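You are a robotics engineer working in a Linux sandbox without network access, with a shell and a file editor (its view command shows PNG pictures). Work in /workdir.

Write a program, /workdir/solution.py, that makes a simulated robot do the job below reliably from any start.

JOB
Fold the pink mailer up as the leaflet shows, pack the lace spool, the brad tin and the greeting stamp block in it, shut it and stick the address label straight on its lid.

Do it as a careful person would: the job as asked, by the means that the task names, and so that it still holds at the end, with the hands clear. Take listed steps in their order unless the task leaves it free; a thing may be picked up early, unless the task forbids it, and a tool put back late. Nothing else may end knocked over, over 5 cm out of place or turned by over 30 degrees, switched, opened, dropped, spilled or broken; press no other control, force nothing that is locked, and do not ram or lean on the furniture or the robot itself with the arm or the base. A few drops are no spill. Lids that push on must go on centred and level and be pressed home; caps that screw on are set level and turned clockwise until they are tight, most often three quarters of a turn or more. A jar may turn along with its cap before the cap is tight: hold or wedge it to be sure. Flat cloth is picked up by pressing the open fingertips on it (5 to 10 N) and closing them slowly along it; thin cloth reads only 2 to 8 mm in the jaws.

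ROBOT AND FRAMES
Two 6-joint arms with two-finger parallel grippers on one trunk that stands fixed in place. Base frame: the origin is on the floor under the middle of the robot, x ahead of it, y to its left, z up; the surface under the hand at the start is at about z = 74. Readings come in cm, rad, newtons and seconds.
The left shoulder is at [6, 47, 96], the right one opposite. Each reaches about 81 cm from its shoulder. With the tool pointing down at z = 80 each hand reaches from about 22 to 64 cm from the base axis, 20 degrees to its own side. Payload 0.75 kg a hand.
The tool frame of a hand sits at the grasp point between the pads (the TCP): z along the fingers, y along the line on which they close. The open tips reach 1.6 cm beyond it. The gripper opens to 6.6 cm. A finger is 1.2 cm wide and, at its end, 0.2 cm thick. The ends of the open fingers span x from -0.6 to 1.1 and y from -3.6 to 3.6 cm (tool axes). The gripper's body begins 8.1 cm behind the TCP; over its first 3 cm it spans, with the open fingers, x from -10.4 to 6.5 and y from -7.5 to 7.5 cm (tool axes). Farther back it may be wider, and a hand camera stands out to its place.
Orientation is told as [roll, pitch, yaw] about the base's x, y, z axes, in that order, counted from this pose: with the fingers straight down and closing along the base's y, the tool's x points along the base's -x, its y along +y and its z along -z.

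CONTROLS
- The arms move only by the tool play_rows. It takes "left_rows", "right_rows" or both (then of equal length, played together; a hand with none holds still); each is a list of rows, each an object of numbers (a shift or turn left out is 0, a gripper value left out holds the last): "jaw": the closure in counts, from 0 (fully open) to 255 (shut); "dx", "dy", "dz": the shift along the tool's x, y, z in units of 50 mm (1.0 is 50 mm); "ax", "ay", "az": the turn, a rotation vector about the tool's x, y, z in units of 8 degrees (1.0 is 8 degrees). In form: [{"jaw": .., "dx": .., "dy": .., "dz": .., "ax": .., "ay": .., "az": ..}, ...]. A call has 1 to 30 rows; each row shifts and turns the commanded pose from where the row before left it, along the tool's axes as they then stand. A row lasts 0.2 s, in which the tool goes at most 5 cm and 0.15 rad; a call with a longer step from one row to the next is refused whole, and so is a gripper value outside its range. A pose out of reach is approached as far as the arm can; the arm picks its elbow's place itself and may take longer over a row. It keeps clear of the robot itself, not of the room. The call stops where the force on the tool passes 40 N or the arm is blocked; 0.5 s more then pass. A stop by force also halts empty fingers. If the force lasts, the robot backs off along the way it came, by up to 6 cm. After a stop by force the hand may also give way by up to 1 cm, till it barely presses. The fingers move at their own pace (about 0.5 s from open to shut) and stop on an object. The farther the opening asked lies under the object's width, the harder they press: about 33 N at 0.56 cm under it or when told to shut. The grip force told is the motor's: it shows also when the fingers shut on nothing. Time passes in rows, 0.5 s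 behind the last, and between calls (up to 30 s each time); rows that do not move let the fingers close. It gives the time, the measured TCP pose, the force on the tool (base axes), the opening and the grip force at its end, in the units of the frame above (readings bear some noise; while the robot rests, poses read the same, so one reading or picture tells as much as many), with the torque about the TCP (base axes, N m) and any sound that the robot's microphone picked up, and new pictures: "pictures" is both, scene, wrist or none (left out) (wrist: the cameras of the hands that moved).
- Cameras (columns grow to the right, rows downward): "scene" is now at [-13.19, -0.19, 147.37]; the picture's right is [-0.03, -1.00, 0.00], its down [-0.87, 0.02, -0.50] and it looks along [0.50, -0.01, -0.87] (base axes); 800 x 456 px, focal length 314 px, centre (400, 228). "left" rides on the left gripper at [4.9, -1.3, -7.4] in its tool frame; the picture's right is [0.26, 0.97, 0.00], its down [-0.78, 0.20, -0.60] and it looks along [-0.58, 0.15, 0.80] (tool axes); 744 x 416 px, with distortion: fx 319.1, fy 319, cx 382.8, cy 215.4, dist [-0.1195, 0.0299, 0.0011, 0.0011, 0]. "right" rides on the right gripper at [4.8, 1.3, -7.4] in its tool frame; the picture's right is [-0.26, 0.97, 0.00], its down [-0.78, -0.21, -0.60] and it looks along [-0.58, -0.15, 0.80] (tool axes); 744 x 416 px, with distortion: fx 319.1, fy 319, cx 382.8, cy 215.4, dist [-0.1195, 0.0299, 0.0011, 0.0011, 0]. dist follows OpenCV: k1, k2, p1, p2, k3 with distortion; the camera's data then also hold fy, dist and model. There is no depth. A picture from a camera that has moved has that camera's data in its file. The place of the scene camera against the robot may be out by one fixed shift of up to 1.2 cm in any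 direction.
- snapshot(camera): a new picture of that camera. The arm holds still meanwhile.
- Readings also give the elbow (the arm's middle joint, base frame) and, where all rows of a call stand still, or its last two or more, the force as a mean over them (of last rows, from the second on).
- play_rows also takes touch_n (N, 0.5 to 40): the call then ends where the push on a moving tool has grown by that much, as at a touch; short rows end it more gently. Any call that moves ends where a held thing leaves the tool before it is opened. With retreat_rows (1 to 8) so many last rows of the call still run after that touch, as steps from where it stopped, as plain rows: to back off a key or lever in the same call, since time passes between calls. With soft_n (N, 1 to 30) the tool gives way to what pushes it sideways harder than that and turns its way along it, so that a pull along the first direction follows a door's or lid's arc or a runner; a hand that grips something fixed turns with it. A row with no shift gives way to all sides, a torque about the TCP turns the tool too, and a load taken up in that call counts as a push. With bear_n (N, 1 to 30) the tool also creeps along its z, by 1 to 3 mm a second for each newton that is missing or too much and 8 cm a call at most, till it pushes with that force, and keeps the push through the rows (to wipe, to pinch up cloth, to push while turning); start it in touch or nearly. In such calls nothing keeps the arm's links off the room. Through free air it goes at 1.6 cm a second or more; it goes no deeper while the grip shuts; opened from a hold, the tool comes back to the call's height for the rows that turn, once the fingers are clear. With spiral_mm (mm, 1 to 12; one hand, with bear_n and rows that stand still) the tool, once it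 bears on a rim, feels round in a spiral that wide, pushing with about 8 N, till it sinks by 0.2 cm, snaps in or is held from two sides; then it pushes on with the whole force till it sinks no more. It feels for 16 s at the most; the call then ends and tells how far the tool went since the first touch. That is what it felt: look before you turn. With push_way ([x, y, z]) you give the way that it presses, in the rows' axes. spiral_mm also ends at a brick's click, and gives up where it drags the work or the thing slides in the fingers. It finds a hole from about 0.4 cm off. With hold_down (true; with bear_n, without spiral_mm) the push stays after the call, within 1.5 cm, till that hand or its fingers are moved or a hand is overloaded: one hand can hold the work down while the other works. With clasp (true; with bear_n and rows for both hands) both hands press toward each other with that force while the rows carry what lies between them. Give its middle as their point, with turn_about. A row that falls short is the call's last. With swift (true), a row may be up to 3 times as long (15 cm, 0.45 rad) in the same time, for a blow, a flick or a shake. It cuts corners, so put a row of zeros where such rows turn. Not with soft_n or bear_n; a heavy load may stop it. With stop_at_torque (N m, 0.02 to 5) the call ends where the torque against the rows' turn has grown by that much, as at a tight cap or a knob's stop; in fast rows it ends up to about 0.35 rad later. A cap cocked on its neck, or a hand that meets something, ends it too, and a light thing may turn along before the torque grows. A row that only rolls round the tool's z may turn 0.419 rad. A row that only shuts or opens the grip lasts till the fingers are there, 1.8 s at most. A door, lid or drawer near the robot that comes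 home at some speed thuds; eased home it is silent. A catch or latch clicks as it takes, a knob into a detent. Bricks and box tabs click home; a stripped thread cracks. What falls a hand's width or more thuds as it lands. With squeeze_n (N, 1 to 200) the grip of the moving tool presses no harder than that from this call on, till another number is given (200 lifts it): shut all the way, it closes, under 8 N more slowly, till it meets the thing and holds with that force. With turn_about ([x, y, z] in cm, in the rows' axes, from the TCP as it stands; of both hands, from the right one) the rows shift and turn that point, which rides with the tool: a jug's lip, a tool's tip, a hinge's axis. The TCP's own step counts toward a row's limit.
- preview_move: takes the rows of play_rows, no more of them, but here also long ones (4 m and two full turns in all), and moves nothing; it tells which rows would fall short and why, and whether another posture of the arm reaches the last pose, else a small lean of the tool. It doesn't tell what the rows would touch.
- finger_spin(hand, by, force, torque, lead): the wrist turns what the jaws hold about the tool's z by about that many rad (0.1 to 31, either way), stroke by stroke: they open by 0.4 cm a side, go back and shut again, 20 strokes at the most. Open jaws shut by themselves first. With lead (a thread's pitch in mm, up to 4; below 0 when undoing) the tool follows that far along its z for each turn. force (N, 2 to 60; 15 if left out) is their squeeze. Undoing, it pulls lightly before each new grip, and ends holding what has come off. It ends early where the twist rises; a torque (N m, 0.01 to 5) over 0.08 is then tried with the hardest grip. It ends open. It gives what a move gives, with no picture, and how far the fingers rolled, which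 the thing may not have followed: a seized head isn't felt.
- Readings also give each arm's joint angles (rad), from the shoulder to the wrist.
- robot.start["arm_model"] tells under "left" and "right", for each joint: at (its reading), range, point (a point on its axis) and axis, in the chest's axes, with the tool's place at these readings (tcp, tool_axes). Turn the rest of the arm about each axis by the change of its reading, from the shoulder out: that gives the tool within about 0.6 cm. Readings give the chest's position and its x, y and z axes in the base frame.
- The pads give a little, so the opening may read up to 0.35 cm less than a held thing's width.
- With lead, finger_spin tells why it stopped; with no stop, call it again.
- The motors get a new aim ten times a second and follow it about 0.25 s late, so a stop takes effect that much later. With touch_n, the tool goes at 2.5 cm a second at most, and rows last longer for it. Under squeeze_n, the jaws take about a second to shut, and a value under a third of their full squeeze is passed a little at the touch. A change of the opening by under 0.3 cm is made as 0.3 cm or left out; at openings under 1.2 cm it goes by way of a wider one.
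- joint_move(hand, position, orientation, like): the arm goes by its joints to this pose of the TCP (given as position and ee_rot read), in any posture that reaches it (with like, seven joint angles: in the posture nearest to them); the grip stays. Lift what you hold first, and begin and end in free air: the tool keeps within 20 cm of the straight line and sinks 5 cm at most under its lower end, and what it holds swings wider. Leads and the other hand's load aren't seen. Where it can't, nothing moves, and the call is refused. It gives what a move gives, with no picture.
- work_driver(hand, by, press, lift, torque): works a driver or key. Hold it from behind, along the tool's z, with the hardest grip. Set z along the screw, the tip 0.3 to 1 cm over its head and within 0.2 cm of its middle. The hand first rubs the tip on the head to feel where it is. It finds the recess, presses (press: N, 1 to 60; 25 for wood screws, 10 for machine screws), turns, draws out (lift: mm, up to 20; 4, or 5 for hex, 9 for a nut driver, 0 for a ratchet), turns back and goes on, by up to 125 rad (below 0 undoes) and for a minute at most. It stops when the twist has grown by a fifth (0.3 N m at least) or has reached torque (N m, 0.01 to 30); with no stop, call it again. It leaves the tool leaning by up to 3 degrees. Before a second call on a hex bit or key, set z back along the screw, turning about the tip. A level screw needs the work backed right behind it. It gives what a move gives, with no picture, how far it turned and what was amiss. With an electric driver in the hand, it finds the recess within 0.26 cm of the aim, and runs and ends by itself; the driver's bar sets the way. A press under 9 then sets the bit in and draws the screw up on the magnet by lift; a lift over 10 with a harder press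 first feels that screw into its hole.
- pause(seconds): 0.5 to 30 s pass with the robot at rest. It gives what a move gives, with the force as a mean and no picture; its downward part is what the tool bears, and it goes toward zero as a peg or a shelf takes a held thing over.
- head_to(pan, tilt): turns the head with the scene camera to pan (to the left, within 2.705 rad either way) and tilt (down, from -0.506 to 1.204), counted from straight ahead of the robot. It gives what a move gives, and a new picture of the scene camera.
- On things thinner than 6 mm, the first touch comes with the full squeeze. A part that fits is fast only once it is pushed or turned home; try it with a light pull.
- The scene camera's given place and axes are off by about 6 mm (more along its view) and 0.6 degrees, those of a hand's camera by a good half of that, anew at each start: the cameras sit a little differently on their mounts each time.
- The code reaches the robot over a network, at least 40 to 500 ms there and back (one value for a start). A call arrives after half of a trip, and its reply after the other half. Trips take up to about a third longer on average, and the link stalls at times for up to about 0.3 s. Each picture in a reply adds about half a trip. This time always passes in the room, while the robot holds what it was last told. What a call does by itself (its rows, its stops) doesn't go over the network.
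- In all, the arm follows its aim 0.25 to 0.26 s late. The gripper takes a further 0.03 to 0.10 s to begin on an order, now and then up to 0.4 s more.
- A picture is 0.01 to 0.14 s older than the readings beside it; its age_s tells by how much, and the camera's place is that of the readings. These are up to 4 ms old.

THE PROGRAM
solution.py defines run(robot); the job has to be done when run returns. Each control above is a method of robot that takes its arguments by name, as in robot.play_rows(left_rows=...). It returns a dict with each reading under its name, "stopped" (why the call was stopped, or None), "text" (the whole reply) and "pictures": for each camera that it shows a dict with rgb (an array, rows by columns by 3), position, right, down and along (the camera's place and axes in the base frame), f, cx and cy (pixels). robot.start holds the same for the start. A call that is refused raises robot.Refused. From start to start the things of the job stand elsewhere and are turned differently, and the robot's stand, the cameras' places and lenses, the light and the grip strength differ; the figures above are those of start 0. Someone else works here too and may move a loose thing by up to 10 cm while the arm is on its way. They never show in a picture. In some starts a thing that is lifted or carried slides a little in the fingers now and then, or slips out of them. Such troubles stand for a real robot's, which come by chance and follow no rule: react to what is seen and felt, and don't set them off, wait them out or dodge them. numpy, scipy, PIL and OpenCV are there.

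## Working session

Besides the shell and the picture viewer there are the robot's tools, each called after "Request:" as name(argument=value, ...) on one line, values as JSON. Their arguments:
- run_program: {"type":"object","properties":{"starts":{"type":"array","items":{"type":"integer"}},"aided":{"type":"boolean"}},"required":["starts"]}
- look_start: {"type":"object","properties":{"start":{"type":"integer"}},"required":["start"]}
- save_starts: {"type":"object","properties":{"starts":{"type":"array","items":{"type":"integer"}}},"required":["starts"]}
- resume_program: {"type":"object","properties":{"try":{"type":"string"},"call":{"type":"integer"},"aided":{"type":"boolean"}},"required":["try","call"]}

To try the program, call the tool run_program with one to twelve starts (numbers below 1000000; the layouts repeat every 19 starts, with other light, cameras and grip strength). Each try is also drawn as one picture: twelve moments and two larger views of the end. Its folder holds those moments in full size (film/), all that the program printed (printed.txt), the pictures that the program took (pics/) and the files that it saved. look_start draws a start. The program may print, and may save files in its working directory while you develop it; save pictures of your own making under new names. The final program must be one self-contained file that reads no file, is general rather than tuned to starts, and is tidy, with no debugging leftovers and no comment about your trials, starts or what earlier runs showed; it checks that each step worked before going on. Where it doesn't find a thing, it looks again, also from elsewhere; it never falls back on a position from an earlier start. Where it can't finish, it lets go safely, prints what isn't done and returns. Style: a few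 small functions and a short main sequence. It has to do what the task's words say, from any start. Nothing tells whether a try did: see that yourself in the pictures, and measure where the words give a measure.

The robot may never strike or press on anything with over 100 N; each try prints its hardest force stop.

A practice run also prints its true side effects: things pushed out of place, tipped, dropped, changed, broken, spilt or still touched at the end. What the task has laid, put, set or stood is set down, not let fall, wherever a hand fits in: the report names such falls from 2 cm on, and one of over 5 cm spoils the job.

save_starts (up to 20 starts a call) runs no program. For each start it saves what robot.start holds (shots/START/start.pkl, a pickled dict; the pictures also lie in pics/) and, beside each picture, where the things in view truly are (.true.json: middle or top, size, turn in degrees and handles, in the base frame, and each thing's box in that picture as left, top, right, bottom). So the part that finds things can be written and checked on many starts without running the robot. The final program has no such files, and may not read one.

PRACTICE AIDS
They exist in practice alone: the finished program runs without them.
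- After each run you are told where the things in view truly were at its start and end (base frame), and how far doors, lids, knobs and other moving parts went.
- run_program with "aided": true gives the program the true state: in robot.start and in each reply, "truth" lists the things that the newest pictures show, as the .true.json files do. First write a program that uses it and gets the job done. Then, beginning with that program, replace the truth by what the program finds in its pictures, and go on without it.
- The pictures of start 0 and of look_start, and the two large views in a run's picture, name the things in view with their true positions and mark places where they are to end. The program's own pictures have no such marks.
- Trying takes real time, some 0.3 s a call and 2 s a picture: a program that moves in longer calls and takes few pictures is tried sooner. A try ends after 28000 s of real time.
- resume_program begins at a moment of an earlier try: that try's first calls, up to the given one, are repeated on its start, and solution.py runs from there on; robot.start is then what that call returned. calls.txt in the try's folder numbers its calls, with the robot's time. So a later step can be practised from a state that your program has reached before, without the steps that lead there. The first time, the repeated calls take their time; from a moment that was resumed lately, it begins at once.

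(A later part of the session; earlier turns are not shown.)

```bash
cd /workdir && cat src/g_steps.py src/h_run.py; cat dev/mk3.sh; ls dev; ls /tmp/*.sh /tmp/*.py
```

```text
# ---------------------------------------------------------------- the steps

def survey(job):
    """Finds the blank, calibrates the arms by looking at it from many sides, and finds the label."""
    poses = (((11, 0, 12), (-20, -10), (1, .5, 0)), ((3, 4, 15), (-10, 10), (.4, 1, 0)), ((10, -9, 13), (-20, 20), (1, -1, 0)),
             ((10, -12, 22), (-25, 0), (0, -1, 0)), ((-2, -12, 14), (-10, 20), (-.7, -1, 0)),
             ((6, -4, 17), (-42, 0), (-1, -.3, 0)), ((14, 2, 13), (-35, -15), (0, -1, 0)))
    job.park(*HANDS)
    views = [job.view(hand) for hand in HANDS]
    blank = search_mailer(views, Mailer(*job.place - (7, 0, 0)), 16, range(-180, 180, 8))
    for hand in HANDS:
        for tip, lean, camera in poses:
            job.travel(hand, Mailer(*job.place).frame(hand).aim(tip, down(*lean), camera, OPEN))
            views.append(job.view(hand))
        job.park(hand)
    job.box = calibrate(list(job.rig.arms.values()), views, blank)
    require(sum(agreement([view], job.box) < .6 for view in views) < 3, 'the views of the blank do not agree')
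    find(job, 'label')


def place_blank(job):
    """Slides the blank to where both hands can work on it, clear of the things on either side."""
    job.place[1] = np.clip(job.things['label'][1] - 34.5, -7.7, -5.8)
    for _ in range(6):
        job.park(*HANDS)
        job.look()
        if job.in_place(.8):
            return
        slide(job, job.place)
    raise Failed('the blank does not slide into place')


def repin(job, hand, **where):
    """Parks the other hand and pins the blank at a new spot, after sliding it back if it has strayed. Gives the pinning aim."""
    job.park(OTHER[hand])
    if hand not in job.parked:
        unpin(job, hand)
    job.look()
    if not job.in_place(1.2):
        place_blank(job)
    touch = pin(job, hand, **where)
    job.look()
    return touch


def check(job, hand, name, least):
    """Takes the working hand away and sees that a crease keeps some angle."""
    job.park(hand)
    require(job.look()[name] > least, f'the {name} does not stay up')


def fold_front_wall(job):
    name = 'front wall'
    if job.look()[name] < 12:
        touch = repin(job, 'left', u=5, y=2)
        with job.folding(name, 25, 15):
            pry(job, 'right', FRONT_EDGE, WALL, 48, 15 + 2 * job.retries, touch)
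        check(job, 'right', name, 12)
    repin(job, 'left', u=2, y=2.2, force=(0, -5, -18))
    with job.folding(name, 95, 30), job.folding('left front ear', -35, 20), job.folding('right front ear', -35, 20):
        fold_flat(job, 'right', FRONT_CREASE, WALL, job.box.angles[name], 6 + job.retries, 152, 20)
    check(job, 'right', name, 90 - job.retries)


def fold_front_ear(job, hand):
    name = hand + ' front ear'
    repin(job, OTHER[hand], u=1, y=-3, lean=25, force=(0, 0, -19))
    with job.folding(name, 80, 40), job.folding('front wall', 85, 8):
        sweep_front_ear(job, hand)
    check(job, hand, name, 65)


def fold_back_ear(job, hand):
    name = hand + ' back ear'
    repin(job, OTHER[hand], u=1.5, y=8, lean=25)
    if job.box.angles[name] < 12:
        with job.folding(name, 25, 15):
            pry(job, hand, EAR_EDGE, EAR, 55, 7 + 2 * job.retries)
        check(job, hand, name, 12)
    with job.folding(name, 87, 30):
        fold_flat(job, hand, EAR_CREASE, EAR, job.box.angles[name], 3 + job.retries, 150, roll=-.1)
    check(job, hand, name, 65)


def set_front_wall(job):
    repin(job, 'right', u=1.5, y=8, lean=25)
    with job.folding('front wall', 90, 6):
        square_front_wall(job, 'left')
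    check(job, 'left', 'front wall', 87 - 3 * job.retries)
    unpin(job, 'right')
    job.park('right')


def fold_back_wall(job):
    name, job.height = 'back wall', 15
    if 'right' not in job.holding:
        repin(job, 'left', u=2, y=1, lean=25, force=(0, 0, -19))
        if job.box.angles[name] < 20:
            with job.folding(name, 30, 15):
                crease_back_wall(job, 'right')
            check(job, 'right', name, 15)
        with job.folding(name, 85, 20):
            raise_back_wall(job, 'right')
        if job.look()[name] > 70:
            job.holding['right'] = name
    require(job.holding, 'the back wall has slipped from the fingers')
    trim_back_wall(job, 'right')


def fold_side(job, hand, steady):
    """Raises a side and rolls it over the ears, while the other hand holds the box."""
    outer, top, inner = (f'{hand} {part}' for part in ('outer wall', 'wall top', 'inner wall'))
    steady()
    if job.box.angles[outer] < 25:
        with job.folding(outer, 42, 18):
            raise_side(job, hand)
        check(job, hand, outer, 25)
        steady()
    with job.folding(outer, 60, 20), job.folding(top, 30, 20), job.folding(inner, 30, 20):
        require(roll_side(job, hand), f'the tabs of the {hand} side have not clicked in')
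    job.expect(90, 0, outer, top, inner, hand + ' front ear', hand + ' back ear', 'front wall')
    job.expect(90, 2, 'back wall')
    job.park(hand)
    job.look()


def fold_left_side(job):
    fold_side(job, 'left', lambda: trim_back_wall(job, 'right'))


def fold_right_side(job):
    if 'left' not in job.holding:
        job.look()
        hold_side(job, 'left')
        job.holding['left'] = 'side'
    job.release('right', 7)
    job.look()
    if not job.in_place(1.5):
        draw_box(job, 'left')
    fold_side(job, 'right', job.look)


def place_box(job, leeway=2.):
    """Brings the folded box midway between the arms if it is not there, and parks both hands."""
    job.place = vec(38.5, 0, -90)
    for _ in range(4):
        job.park('right')
        job.look()
        if job.in_place(leeway) and not job.holding:
            return
        if 'left' not in job.holding:
            hold_side(job, 'left')
        draw_box(job, 'left')
        job.release('left', 7)
        job.lookout('right')
    raise Failed('the box does not come into place')


def pack(job, name):
    job.height = 13
    place_box(job)
    for other in ITEMS:
        if other == name or other not in job.things:
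            find(job, other)
    pick(job, 'left', name)
    stow(job, 'left', name)


def fold_tuck_flap(job):
    job.height = 15
    job.park(*HANDS)
    place_box(job)
    hold_front(job, 'left')
    job.look()
    job.height = 22
    with job.folding('tuck flap', 55, 25):
        twist_tuck(job, 'right')
    check(job, 'right', 'tuck flap', 35)


def fold_wing(job, hand):
    name, other = hand + ' lid wing', OTHER[hand]
    job.look()
    if other in job.parked:
        hold_front(job, other)
        job.look()
    with job.folding(name, 100, 40):
        pinch_wing(job, hand)
    let_go(job, hand, rise=6)
    job.release(other)
    check(job, hand, name, 88)


def shut_lid(job):
    job.look()
    with job.folding('lid', 80, 30), job.folding('tuck flap', 75, 15):
        close_lid(job, 'right')
    job.park('right')
    require(job.look()['lid'] > 85, 'the lid does not stay shut')
    job.expect(90, 0, 'tuck flap', 'left lid wing', 'right lid wing')


def stick_label(job):
    job.height = 15
    if not job.holding:
        find(job, 'label')
        job.holding['left'] = take_label(job, 'left')
    job.park('right')
    job.look()
    lay_label(job, 'left', job.holding['left'])


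def finish_label(job):
    job.park('left')
    job.look()
    rub_label(job, 'right')
    x, y, yaw = see_label(job, 'right', label_place(job.box))
    job.note(vec(x, y, yaw))
    job.park('right')
    require(job.look()['lid'] > 85, 'the lid does not stay shut')
    require(abs(yaw) < 8, 'the label is not straight')


STEPS = [('finding the blank', survey), ('sliding it into place', place_blank), ('the front wall', fold_front_wall),
         ('the right front ear', fold_front_ear, 'right'), ('the right back ear', fold_back_ear, 'right'),
         ('the left front ear', fold_front_ear, 'left'), ('the left back ear', fold_back_ear, 'left'),
         ('squaring the front wall', set_front_wall), ('the back wall', fold_back_wall), ('the left side', fold_left_side),
         ('the right side', fold_right_side), *((f'packing the {name}', pack, name) for name in ITEMS),
         ('the tuck flap', fold_tuck_flap), ('the right wing', fold_wing, 'right'), ('the left wing', fold_wing, 'left'),
         ('shutting the lid', shut_lid), ('the label', stick_label), ('pressing the label on', finish_label)]


def carry_out(job, task, step, *arguments):
    """Tells whether a step worked within a few tries; after each failure the hands let go."""
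    for job.retries in range(4):
        try:
            step(job, *arguments)
            return True
        except (Failed, job.rig.robot.Refused) as trouble:
            print(f'{task}: {trouble}')
            job.withdraw()
    return False


def run(robot):
    job = Job(robot)
    for done, step in enumerate(STEPS):
        if not carry_out(job, *step):
            print('Not done:', ', '.join(task for task, *_ in STEPS[done:]))
            return
    print('The mailer is folded, packed, shut and labelled.')
# usage: sh dev/mk3.sh 'code for go(job)' [RUN CALL]
cd /workdir; cat src/[a-g]_*.py dev/aid2.py > solution.py
python3 - "$@" >> solution.py <<'EOP'
import sys,pickle,textwrap
a=sys.argv
if len(a)>2: print('N0=%s\nSTATE=%r'%(a[3],pickle.load(open(f'runs/{a[2]}/states.pkl','rb'))[int(a[3])]))
else: print('N0=0;STATE=None')
print(f'''
def go(job):
    L,R='left','right'
{textwrap.indent(a[1],'    ')}
def run(robot):
    job=DevJob(robot,STATE,N0)
    try: go(job)
    except Exception:
        import traceback;say(traceback.format_exc()[-900:])
    job.tap.save()
''')
EOP
python3 -c "compile(open('solution.py').read(),'s','exec')"
aid.py
aid2.py
all.py
b.sh
base0.py
base1.py
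base2.py
c.sh
cal.py
cam.py
dry.py
e10.py
e11.py
e2.py
e3.py
e4.py
e5.py
e6.py
e7.py
e8.py
e9.py
fit0.py
kin.py
loc.py
mk.sh
mk2.sh
mk3.sh
off.py
old_shovel.py
rec.py
s.sh
sheet.py
sim.py
sub.py
t1.py
t10.py
t2.py
t3.py
t4.py
t5.py
t6.py
t7.py
t8.py
t9.py
top.py
vis.py
/tmp/a.py
/tmp/b.sh
/tmp/c.py
/tmp/c.sh
/tmp/d1.py
/tmp/k.py
/tmp/lay.py
/tmp/o.sh
/tmp/r.py
/tmp/r.sh
/tmp/reach.py
/tmp/s.sh
/tmp/t.py
/tmp/t1.py
```

```bash
cd /workdir && cat dev/aid2.py; cat /tmp/c.sh /tmp/b.sh /tmp/s.sh; cat dev/vis.py; cat dev/dry.py; cat /tmp/d1.py; cat /tmp/t1.py
```

```text
import pickle, os
np.set_printoptions(precision=2,suppress=True,linewidth=170)
LOG=open('out.txt','w')
def say(*a): print(*a,file=LOG,flush=True)
def tidy(t):
    import re
    return re.sub(r'-0(?![.\d])','0',re.sub(r' +',' ',t).replace('[ ','[').replace('. ',' ').replace(' ]',']').replace('.]',']')).replace('travel.travel','tr')
def short(n): return ''.join(w[0] for w in n.split())
class Tap:
    """logs calls and stores the job's state after each"""
    def __init__(s,robot,n=0): s._r=robot;s.start=robot.start;s.Refused=robot.Refused;s.n=n;s.states={};s.job=None;s.log=[];s.last='';s.ang={};s.shown={};s.b0=0;s.things={}
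    def see(s,r):
        out=''
        for t in r.get('truth',[]):
            n={'greeting stamp block':'stamp block','address label':'label'}.get(t['name'],t['name'])
            if n in('stamp block','brad tin','lace spool','label'):
                v=vec(*t['centre'][:2],t['centre'][2]-t['size'][2]/2,t['yaw'])
                if n not in s.things or abs(v-s.things[n])@[1,1,1,.05]>.25: out+=f" {n.split()[-1]}{v.round(1)}t{t['tilt']:.0f}"
                s.things[n]=v
        return out
    def keep(s):
        if s.job: s.states[s.n]=pickle.dumps(dict(arms={h:{**a.__dict__,'aim':tuple(a.aim)} for h,a in s.job.rig.arms.items()},box=s.job.box.__dict__,ang=s.ang,things=s.things,job={k:v for k,v in s.job.__dict__.items() if k not in('rig','box','tap','pinned')}))
    def save(s):
        s.keep();pickle.dump(s.states,open('states.pkl','wb'));pickle.dump(s.log,open('log.pkl','wb'));pickle.dump(LOOKED,open('looks.pkl','wb'))
    def __getattr__(s,name):
        def f(**k):
            import traceback
            r=getattr(s._r,name)(**k);s.n+=1;job=s.job
            if name=='snapshot':
                s.shot=r;s.keep();return r
            st=[f.name for f in traceback.extract_stack()[:-1] if f.name not in('play','move','run','f','<module>','<lambda>','carry_out','go','_run_code')][-2:]
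            out=f'{s.n} '+'.'.join(st)
            for h in HANDS:
                a=job.rig.arms[h];a.read(r)
                if h+'_rows' in k:
                    p,R=a.true_pose();F=job.box.frame(h)
                    out+=f' {h[0]} {F.local(p+R@[.25,0,1.6]).round(1)} e{((p-a.aim.p)@F.axes).round(1)} F{(a.force@F.axes).round(0)} w{a.gap:.1f}'+(f'/{r[h+"_finger_force"]:.0f}' if r.get(h+'_finger_force',0)>3 and a.gap>.3 else '')
            for t in r.get('truth',[]):
                if 'now' in t: s.ang[t['name'][12:]]=t['now']
                if t['name']=='pink mailer': s.ang['box']=[*t['centre'][:2],t['yaw'],t['tilt']]
            mv=s.see(r)
            an=' '.join(f'{short(n)}={v:.0f}' for n,v in s.ang.items() if n!='box' and abs(v-getattr(s,'shown',{}).get(n,0))>1.5)
            s.shown={**getattr(s,'shown',{}),**{n:v for n,v in s.ang.items() if n!='box' and abs(v-getattr(s,'shown',{}).get(n,0))>1.5}}
            b=np.array(s.ang.get('box',[0]*4))
            if abs(b-getattr(s,'b0',0)).dot([1,1,.3,.3])>.4: an+=f' box{b.round(1)}';s.b0=b
            snd=[l for l in r['text'].split('\n') if 'sound' in l or 'hear' in l or 'click' in l or 'out of reach' in l]
            say(tidy(out),'|',tidy(an+mv),(r['stopped'] or '')[:80],*r.get('hits',[]),*snd)
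            s.log.append(dict(r=r,n=s.n,ang=dict(s.ang),told={h:a.told for h,a in job.rig.arms.items()},hands=[h for h in HANDS if h+'_rows' in k]))
            if (r['stopped'] and 'left the tool' not in r['stopped']) or 'out of reach' in r['text']:
                for h in HANDS:
                    if h+'_rows' in k or r['stopped']: job.rig.arms[h].stop()
            s.keep();return r
        return f
LOOKED=[]
class DevJob(Job):
    def __init__(s,robot,state=None,n=0):
        s.tap=Tap(robot,n);Job.__init__(s,s.tap);s.tap.job=s;s.retries=0
        if state:
            st=pickle.loads(state);s.box.__dict__=st['box'];s.tap.ang=st['ang'];s.tap.things=st['things'];s.__dict__.update(st['job'])
            for h in HANDS: s.rig.arms[h].__dict__={**st['arms'][h],'aim':Aim(*st['arms'][h]['aim'])}
        s.tap.see(robot.start)
    def view(s,hand):
        v=Job.view(s,hand);pic=dict(s.tap.shot['pictures'][hand]);pic['rgb']=cv2.imencode('.jpg',pic['rgb'],[1,97])[1]
        LOOKED.append(dict(n=s.tap.n,hand=hand,pic=pic,arms={h:{**a.__dict__,'aim':None} for h,a in s.rig.arms.items()},box=pickle.dumps(s.box.__dict__),unsure=dict(s.unsure),ang=dict(s.tap.ang),things=dict(s.tap.things)))
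        s.views=(getattr(s,'_v',[])+[v]);s._v=s.views;del s.views;return v
    def look(s,hands=None):
        s._v=[];big=[n for n,v in s.unsure.items() if v>3]
        try: return Job.look(s,hands)
        finally:
            T=s.tap.ang;e=''
            if 'box' in T: e=f"{(s.box.place-T['box'][:3]).round(1)} "+' '.join(f'{short(n)}={v:.0f}/{T.get(n,0):.0f}' for n,v in s.box.angles.items() if n in big or abs(v-T.get(n,0))>(1 if n=='back wall' else 8))
            else: e=f'{s.box.place.round(1)} '+' '.join(f'{short(n)}={s.box.angles[n]:.0f}' for n in big)
            say(f'  {s.tap.n} look',''.join(v.arm.hand[0] for v in s._v),f'a{agreement(s._v,s.box):.2f}',tidy(e));s._v=[]
    def glance(s,hand,name,near,span):
        r=Job.glance(s,hand,name,near,span);s._v=[]
        say(f'  {s.tap.n} glance',name,r and tidy(str((s.things[name]-s.tap.things.get(name,0)).round(1))));return r
    def note(s,*a): say('  note',*a)
_keep=Tap.keep
def keep(s):
    v=s.job.__dict__.pop('_v',[]) if s.job else [];_keep(s)
    if s.job: s.job._v=v
Tap.keep=keep
_print=print
def steps(job,a=0,b=99):
    global print
    def print(*x,**k):
        _print(*x,**k)
        if not k: _print('!!',*x,file=LOG,flush=True)
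    for k,step in list(enumerate(STEPS))[a:b]:
        job.tap.keep();say(f'== {k} {step[0]} from call {job.tap.n}')
        if not carry_out(job,*step): print('NOT DONE',step[0]);return
    say(f'== end at call {job.tap.n}')
# compact summary: troubles, stops, big estimation errors, end state
cd /workdir; for d in "$@"; do echo "#### $d"; python3 - $d <<'P'
import sys,re,os
d=sys.argv[1];step='';lines=open(d+'/out.txt').read().split('\n');notes=[]
for l in lines:
    if l.startswith('=='): step=l.split()[1]; last=l
    elif l.startswith('!!') or 'Error' in l or l.startswith('  File'): print(f'[{step}@{n}]',l[:140])
    elif l.startswith('  note'): notes.append(l[7:])
    elif l[:1].isdigit():
        n=l.split()[0]
        if ('stopped' in l and 'held thing' not in l) or 'reach' in l: print(f'[{step}]',re.sub(r'stopped in row|the force on the tool passed its limit at','',l)[:170])
    elif ' look ' in l:
        m=re.search(r'a(\d\.\d+) \[([^\]]*)\]',l);e=[abs(float(x)) for x in m[2].split()]
        bad=[x for x in re.findall(r'(\w+)=(-?\d+)/(-?\d+)',l) if abs(int(x[1])-int(x[2]))>(2 if x[0]=='bw' else 20)]
        if float(m[1])<.7 or (e[0]<20 and (max(e[:2])>.5 or e[2]>2 or bad)):
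            key=(step,tuple(b[0] for b in bad))
            if key!=globals().get('lk'): print(f'[{step}]',l[:120])
            lk=key
print(last,notes)
P
done
cd /workdir; d=$(ls -dt runs/*_start* | head -1); [ -n "$1" ] && d=runs/$1; echo $d; grep -v -E "^[0-9]+ (tr |travel.restate|[a-z_.]*wait).*\| *$" $d/out.txt | sed -E "s/ (spool|tin|block)\[[^]]*\]t[0-4]\b//g" | cut -c1-200 | tail -n ${2:-200}
# summary of a run: steps, looks, troubles
cd /workdir; for d in ${@:-$(ls -dt runs/*_start* | head -1)}; do echo $d; grep -E "^(==|!!|  |Trace|[A-Za-z]*Error)|stopped|reach" $d/out.txt | cut -c1-170; done
import glob,pickle,time,sys
exec(''.join(open(f).read() for f in sorted(glob.glob('/workdir/src/[a-g]_*.py'))))
np.set_printoptions(precision=2,suppress=True,linewidth=170)
from PIL import Image
def short(n): return ''.join(w[0] for w in n.split())
class Rec: pass
def looks(run,ns=None):
    """list of views with .n .box (estimate before) .truth .unsure .things"""
    out=[]
    for d in pickle.load(open(f'/workdir/runs/{run}/looks.pkl','rb')):
        if ns is not None and d['n'] not in ns: continue
        arms={}
        for h in HANDS: arms[h]=Arm.__new__(Arm);arms[h].__dict__=dict(d['arms'][h])
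        pic=dict(d['pic']);pic['rgb']=cv2.imdecode(pic['rgb'],1)
        v=View(pic,arms[d['hand']],arms[OTHER[d['hand']]]);v.n=d['n'];v.hand=d['hand'];v.unsure=d['unsure'];v.things=d['things'];v.pic=pic;v.other=arms[OTHER[d['hand']]]
        v.box=Mailer(0,0,0);v.box.__dict__=pickle.loads(d['box'])
        T=d['ang'];v.truth=None
        if 'box' in T:
            v.truth=Mailer(*T['box'][:3]);v.truth.angles.update({n:a for n,a in T.items() if n!='box'})
        out.append(v)
    return out
def draw(view,box=None,votes=False,reach=4):
    im=view.rgb.copy();im[~view.clear]=im[~view.clear]*.6+(0,0,60)
    if votes: im=np.dstack([128+127*view.votes]*3)
    im=np.ascontiguousarray(im.astype(np.uint8))
    if box is not None:
        for f in box.faces(CORNERS,view.camera.origin): cv2.polylines(im,[np.int32(16*np.clip(view.pixels(f),-1e4,1e4))],True,(0,90,255),1,cv2.LINE_AA,4)
        if reach:
            for p in view.edges(box,reach).pixels: cv2.circle(im,np.int32(16*p),24,(0,200,0),-1,cv2.LINE_AA,4)
    return im
def sheet(ims,cols=4,w=470,labels=None):
    h=int(w*ims[0].shape[0]/ims[0].shape[1]);S=np.zeros((h*((len(ims)+cols-1)//cols),w*cols,3),np.uint8)
    for k,i in enumerate(ims):
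        i=cv2.resize(i,(w,h),interpolation=cv2.INTER_AREA);cv2.putText(i,str(labels[k] if labels else k),(3,14),0,.5,(0,255,0));S[k//cols*h:k//cols*h+h,k%cols*w:k%cols*w+w]=i
    Image.fromarray(S).save('/workdir/v/a.png')
import glob,pickle,sys,traceback
exec(''.join(open(f).read() for f in sorted(glob.glob('/workdir/src/[a-g]_*.py'))))
np.set_printoptions(precision=1,suppress=True,linewidth=170)
START=pickle.load(open('/workdir/shots/0/start.pkl','rb'))
class Robot:
    start=START
    class Refused(Exception): pass
def where():
    st=[f.name for f in traceback.extract_stack() if f.name not in('play','move','both','where','<module>','<lambda>','dry','arc','travel','approach','<listcomp>','main')]
    return '.'.join(st[-2:])
_inv=inverse
def loose(hand,p,R):
    global JOINT_LOW,JOINT_HIGH
    a,b=JOINT_LOW,JOINT_HIGH;JOINT_LOW,JOINT_HIGH=a-9,b+9
    q=_inv(hand,p,R);JOINT_LOW,JOINT_HIGH=a,b;return q
def margin(hand,aim):
    """cm left to full stretch, deg left to a joint limit, joint"""
    w=np.linalg.norm(aim.p-HAND_LENGTH*aim.R[:,2]-shoulder(hand));q=loose(hand,aim.p,aim.R)
    if q is None: return 60.58-w,99,0
    m=np.degrees(np.minimum(q-JOINT_LOW,JOINT_HIGH-q));m[2]=99
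    return 60.58-w,m.min(),m.argmin()
class DryRig(Rig):
    def play(s,paths,**k):
        w=where()
        for i in range(max(map(len,paths.values()))):
            for h,p in paths.items():
                a=p[min(i,len(p)-1)];arm=s.arms[h];arm.aim=a;q=loose(h,a.p,a.R)
                if q is not None: arm.q=q
                s.rec.append((w,h,a,s.arms[OTHER[h]].aim))
        return True
    def grip(s,h,gap,squeeze=200):
        s.arms[h].aim=s.arms[h].aim._replace(gap=gap);s.arms[h].gap=gap or 4.1;s.clicks+=1;s.play({h:[s.arms[h].aim]});return s.arms[h].gap
    def wait(s,t): pass
    def restate(s,h): pass
_arc=Arm.arc
def arc(s,a,b):
    try: return _arc(s,a,b)
    except Failed: return [b]
Arm.arc=arc
class DryJob(Job):
    def __init__(s,place):
        Job.__init__(s,Robot);s.rig=DryRig(Robot);s.rig.rec=[];s.place=vec(*place);s.box=Mailer(*place)
    def look(s,hands=None):
        if s.box.angles['back wall']==85: s.box.angles['back wall']=88
        if s.box.angles['lid']==80: s.box.angles['lid']=90
        return s.box.angles
    def glance(s,*a): return True
    def view(s,h): return None
spot=lambda *a:vec(0,0,0)
def dry(place,a=2,b=11,things=None):
    job=DryJob(place);job.things=things or {};job.park(*HANDS);job.rig.rec.clear()
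    for k,st in enumerate(STEPS[:b]):
        if k<2: continue
        if k==a: job.rig.rec.clear()
        if k>10 and k<a: continue
        st[1](job,*st[2:])
    return job
def tight(job,cm=1.5,deg=6):
    out={}
    for w,h,a,_ in job.rig.rec:
        r,m,j=margin(h,a);o=out.setdefault(w+':'+h[0],[99,99,0]);o[0]=min(o[0],r)
        if m<o[1]: o[1:]=m,j
    return ' '.join(f'{k}'+(f' {o[0]:.1f}cm' if o[0]<cm else '')+(f' j{o[2]}:{o[1]:.0f}' if o[1]<deg else '')+';' for k,o in out.items() if o[0]<cm or o[1]<deg)
exec(open('dev/dry.py').read())
for place in [(37,-4,-90),(37,-6,-90),(37,-8,-90),(37,-10,-90),(37,-8,-95),(37,-5,-85),(38.5,-8,-90)]:
    print(place,tight(dry(place)))
job=dry((37.3,-7,-90));out={}
for w,h,a,_ in job.rig.rec:
    P=Mailer(37.3,-7,-90).frame(h).local(a.p+np.vstack(hand_parts(a.gap))@a.R.T);P=P[P[:,2]<8.4]
    if len(P) and P[:,0].max()>out.get((w,h),[21])[0]: out[w,h]=P[P[:,0].argmax()]
for k,v in out.items(): print(k,v)
exec(open('dev/vis.py').read())
import itertools
V=looks(sys.argv[1])
G={}
for v in V:
    if max(v.unsure.values(),default=0)>3: G.setdefault((tuple(v.box.place),tuple(v.box.angles.values())),[]).append(v)
for vs in G.values():
    v=vs[0];sp={n:s for n,s in v.unsure.items() if s};box=v.box
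    for n in box.angles:
        if sp.get(n,0)<=3: box.angles[n]=v.truth.angles[n]
    t=time.time();b=fit_mailer(vs,box,sp)
    print(v.n,''.join(u.hand[0] for u in vs),f'{time.time()-t:.1f}s a{agreement(vs,b):.2f}',b.place-v.truth.place,*[f'{short(n)}={b.angles[n]:.0f}/{v.truth.angles[n]:.0f}' for n in sp if sp[n]>3 or abs(b.angles[n]-v.truth.angles[n])>3])
```

```bash
cd /workdir && ls runs | tail -20; ls runs/081_start3; sh /tmp/s.sh runs/081_start3 | cut -c1-260 | head -60
```

```text
073_start17
073_start18
073_start5
074_start0
075_start0
076_start0
077_start0
078_start0
079_start1
079_start2
079_start3
079_start4
080_start1
080_start3
080_start4
080_start5
081_start18
081_start3
081_start4
081_start9
calls.txt
film
film.png
log.pkl
looks.pkl
out.txt
pics
printed.txt
solution.py
states.pkl
runs/081_start3
== 0 finding the blank from call 0
  40 glance label False
  42 glance label [-0.2 -0.1 0 360]
== 1 sliding it into place from call 42
  45 look lr a0.97 [-0.3 0 0.6] 
  53 look lrlrlr a0.51 [-0.3 0 0.6] 
  63 look lr a0.95 [-0.3 -0.1 0.3] 
== 2 the front wall from call 63
  65 look lr a0.95 [-0.3 -0.1 0.3] 
  67 look lr a0.95 [-0.3 -0.1 0.3] 
  69 look r a0.98 [-0.3 -0.1 0.2] 
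  72 look r a0.97 [-0.3 -0.1 0.1] 
  80 look r a0.97 [-0.3 -0.1 0.3] fw=19/20
  82 look r a0.97 [-0.4 -0.1 0.3] 
  84 look r a0.97 [-0.3 -0.1 0.4] 
  87 look r a0.97 [-0.3 -0.2 0.4] 
  95 look r a0.98 [-0.3 -0.1 0.2] fw=95/98 lfe=0/-1 rfe=0/-1
== 3 the right front ear from call 95
  97 look r a0.65 [-1.4 -0.5 1.2] fw=93/83
  100 look lr a0.94 [-0.3 -0.1 0.3] 
  104 look lr a0.52 [-0.3 -0.1 0.4] 
  111 look lr a0.93 [-0.3 -0.1 0.2] 
  113 look r a0.97 [-0.3 -0.1 0.1] 
  116 look r a0.96 [-0.3 -0.1 0.1] 
  122 look r a0.94 [-0.3 -0.2 0.1] fw=77/75 rfe=85/80
== 4 the right back ear from call 122
  124 look r a0.96 [-0.3 -0.1 0.1] 
  126 look r a0.96 [-0.3 -0.1 0] 
  129 look r a0.95 [-0.3 -0.1 0] 
  136 look r a0.89 [-0.3 -0.1 -0.5] rbe=25/25
  143 look r a0.96 [-0.2 -0.1 -0.5] rbe=91/88
== 5 the left front ear from call 143
  147 look lr a0.95 [-0.3 -0.1 0.4] 
  149 look l a0.92 [-0.2 0 0.6] 
  152 look l a0.98 [-0.2 0 0.6] 
  158 look l a0.98 [-0.2 0 0.6] fw=78/77 lfe=86/81
== 6 the left back ear from call 158
  160 look l a0.93 [-0.2 0 0.6] 
  162 look l a0.93 [-0.2 0 0.5] 
  165 look l a0.97 [-0.2 -0.1 0.5] 
  172 look l a0.94 [-0.3 0 0.2] lfe=90/81 lbe=25/24
  179 look l a0.99 [-0.3 0 0.2] lfe=91/81 lbe=91/88
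== 7 squaring the front wall from call 179
  181 look l a0.95 [-0.2 0 0.3] lfe=91/81
  183 look l a0.94 [-0.2 0 0.3] lfe=92/81
  186 look l a0.98 [-0.3 0 0.2] lfe=93/81
  190 look l a0.99 [-0.3 0 0.2] fw=84/84 lfe=93/81
!! squaring the front wall: the front wall does not stay up
  196 look lr a0.96 [-0.3 0 0.1] lfe=93/81
  198 look l a0.94 [-0.3 0 0.3] lfe=93/81
  201 look l a0.99 [-0.3 0 0.3] lfe=93/81
  205 look l a0.99 [-0.3 0 0.2] fw=84/84 lfe=94/81
== 8 the back wall from call 207
  209 look lr a0.95 [-0.3 0 0.2] lfe=94/81
  211 look r a0.98 [-0.3 -0.1 0] lfe=93/81
  214 look r a0.96 [-0.2 -0.1 0.1] lfe=93/81
  223 look r a0.97 [-0.3 -0.3 -0.2] bw=30/29 lfe=93/81
  233 look l a0.81 [-0.2 -0.1 0.1] bw=86/86 lfe=92/81
  234 look l a0.80 [-0.2 -0.1 0.1] lfe=91/81
```

```bash
cd /workdir && sed -n '/^== 2 /,/^== 4 /p' runs/081_start3/out.txt | cut -c1-220 | grep -v "^[0-9]* tr "; echo; sed -n '/^== 2 /,/^== 3 /p' runs/080_start1/out.txt | cut -c1-220 | grep -v "^[0-9]* tr "
```

```text
== 2 the front wall from call 63
  65 look lr a0.95 [-0.3 -0.1 0.3] 
  67 look lr a0.95 [-0.3 -0.1 0.3] 
  69 look r a0.98 [-0.3 -0.1 0.2] 
71 repin.pin l [4.9 1.9 0.5] e[-1.2 0.9 2.6] F[-3 1 17] w0.0 |  
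  72 look r a0.97 [-0.3 -0.1 0.1] 
74 fold_front_wall.pry r [-3.5 -9.8 0.4] e[0 -0.1 0.6] F[6 -3 15] w6.6 |  
75 fold_front_wall.pry r [-3.5 -8.4 0.4] e[-0.7 -2.1 0] F[10 -10 9] w6.6 |  
76 pry.both l [4.9 1.9 0.5] e[-0.5 3.5 3.4] F[-5 11 21] w0.0 r [-3.4 -8.4 0.4] e[-1.7 -4.5 -0.5] F[-8 -10 -2] w6.6 |  
77 fold_front_wall.pry r [-3.4 -6.4 5] e[-2.3 -4 0.5] F[3 -13 6] w6.6 | fw=48 
78 pry.both l [4.9 1.9 0.6] e[-1.2 0.9 2.6] F[1 -2 7] w0.0 r [-3.5 -10.3 4.9] e[0 -0.1 -0.1] F[-6 4 -2] w6.6 | fw=20 
  80 look r a0.97 [-0.3 -0.1 0.3] fw=19/20
81 repin.unpin l [7.8 1.6 5.5] e[-0.1 0 -0.2] F[-3 4 -4] w0.0 |  
  82 look r a0.97 [-0.4 -0.1 0.3] 
  84 look r a0.97 [-0.3 -0.1 0.4] 
86 repin.pin l [2 2.2 0.5] e[-0.6 3 3.4] F[-1 4 22] w0.0 |  
  87 look r a0.97 [-0.3 -0.2 0.4] 
90 fold_front_wall.fold_flat r [2.7 -0.4 3.8] e[-1.5 -1.9 -0.2] F[-1 -8 3] w6.6 | fw=110 box[37.7 -5 -86 0] 
91 fold_front_wall.fold_flat r [3.1 0.7 3.2] e[-1.1 -1.2 0.4] F[2 -8 11] w6.6 | fw=138 lfe=-5 rfe=-5 
92 fold_flat.wait | fw=140 lfe=-10 rfe=-10 
93 fold_front_wall.fold_flat r [3.5 -4.7 8.7] e[0 0.2 0.1] F[-3 4 -2] w6.6 | fw=99 lfe=-1 rfe=-1 
  95 look r a0.98 [-0.3 -0.1 0.2] fw=95/98 lfe=0/-1 rfe=0/-1
== 3 the right front ear from call 95
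96 repin.unpin l [4.8 2.1 5.5] e[0 0.1 -0.1] F[-5 4 -4] w0.0 | fw=83 
  97 look r a0.65 [-1.4 -0.5 1.2] fw=93/83
  100 look lr a0.94 [-0.3 -0.1 0.3] 
  104 look lr a0.52 [-0.3 -0.1 0.4] 
105 slide.both l [11.6 9 0.3] e[-0.5 0.4 1.2] F[-1 1 18] w0.0 r [11.5 8.8 0.2] e[-0.3 0.3 0.8] F[1 0 13] w0.0 |  
106 slide.both l [10.5 9.7 0.4] e[-0.3 0.8 1.5] F[8 -6 18] w0.0 r [12.6 7.6 0.2] e[-0.5 0.4 0.9] F[-4 8 2] w0.0 |  box[37.7 -5.6 -90 0] 
107 slide.both l [10.4 9.9 2.8] e[-0.1 0.2 -0.1] F[-1 2 -4] w0.0 r [12.5 7.8 2.8] e[-0.1 0.2 0.1] F[-1 3 -3] w0.0 |  
  111 look lr a0.93 [-0.3 -0.1 0.2] 
  113 look r a0.97 [-0.3 -0.1 0.1] 
115 repin.pin l [1.1 -3 0.5] e[-1.5 1 3.1] F[3 -2 24] w0.0 |  
  116 look r a0.96 [-0.3 -0.1 0.1] 
118 fold_front_ear.sweep_front_ear r [6 -3 3.8] e[0.3 0.1 0] F[3 -2 2] w0.0 | rfe=145 
119 sweep_front_ear.wait | fw=78 rfe=142 
120 fold_front_ear.sweep_front_ear r [10.6 -2.6 8.1] e[0 0.2 0.1] F[-1 1 -3] w0.0 | fw=75 rfe=80 
  122 look r a0.94 [-0.3 -0.2 0.1] fw=77/75 rfe=85/80
== 4 the right back ear from call 122

== 2 the front wall from call 128
  130 look lr a0.98 [0.4 0.2 0] 
  132 look lr a0.99 [0.4 0.2 0] 
  134 look r a1.00 [0.4 0.1 0] 
136 repin.pin l [4.8 2 0.7] e[-1.3 1.1 2.8] F[0 1 22] w0.0 |  
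  137 look r a0.98 [0.5 0.2 -0.1] 
139 fold_front_wall.pry r [-3.5 -9.7 0.4] e[0 0 0.6] F[7 -3 17] w6.6 |  
140 fold_front_wall.pry r [-3.5 -8.6 0.4] e[-0.6 -2.1 0] F[11 -11 6] w6.6 |  
141 pry.both l [4.9 2 0.7] e[-0.5 3.9 3.8] F[-4 9 26] w0.0 r [-3.4 -8.6 0.4] e[-1.8 -4.5 -0.5] F[-5 -12 -4] w6.6 |  
142 fold_front_wall.pry r [-3.3 -6.6 4.9] e[-2.1 -3.9 0.3] F[3 -14 6] w6.6 | fw=46 box[37.3 -6.2 -89 0] 
143 pry.both l [5 2 0.7] e[-1.3 1.1 2.8] F[1 -2 10] w0.0 r [-3.5 -10 5] e[0 0.2 0] F[-7 3 -2] w6.6 | fw=19 
  145 look r a0.98 [0.4 0.1 0.1] fw=19/19
146 repin.unpin l [7.8 1.6 5.7] e[-0.1 -0.1 -0.1] F[-4 4 -4] w0.0 |  
  147 look r a1.00 [0.4 0.2 0.1] 
  149 look r a1.00 [0.4 0.3 0.1] 
151 repin.pin l [1.8 2 0.7] e[-1 2 3.4] F[-2 3 21] w0.0 |  
  152 look r a0.99 [0.4 0.2 0.2] 
155 fold_front_wall.fold_flat r [3.1 0.2 4] e[-1.2 -1.3 0] F[0 -6 5] w6.6 | fw=120 box[38.2 -6.1 -84 0] 
156 fold_front_wall.fold_flat r [3.1 1 3.4] e[-1 -0.8 0.6] F[0 -6 14] w6.6 | fw=141 lfe=-12 rfe=-12 
157 fold_flat.wait | lfe=-18 rfe=-18 
158 fold_front_wall.fold_flat r [3.6 -4.9 8.7] e[0.1 0 0] F[-2 2 -3] w6.6 | fw=94 lfe=-6 rfe=-6 
  160 look r a0.93 [0.4 0.2 0.4] fw=98/94 lfe=-5/-6 rfe=-12/-6
== 3 the right front ear from call 160
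```

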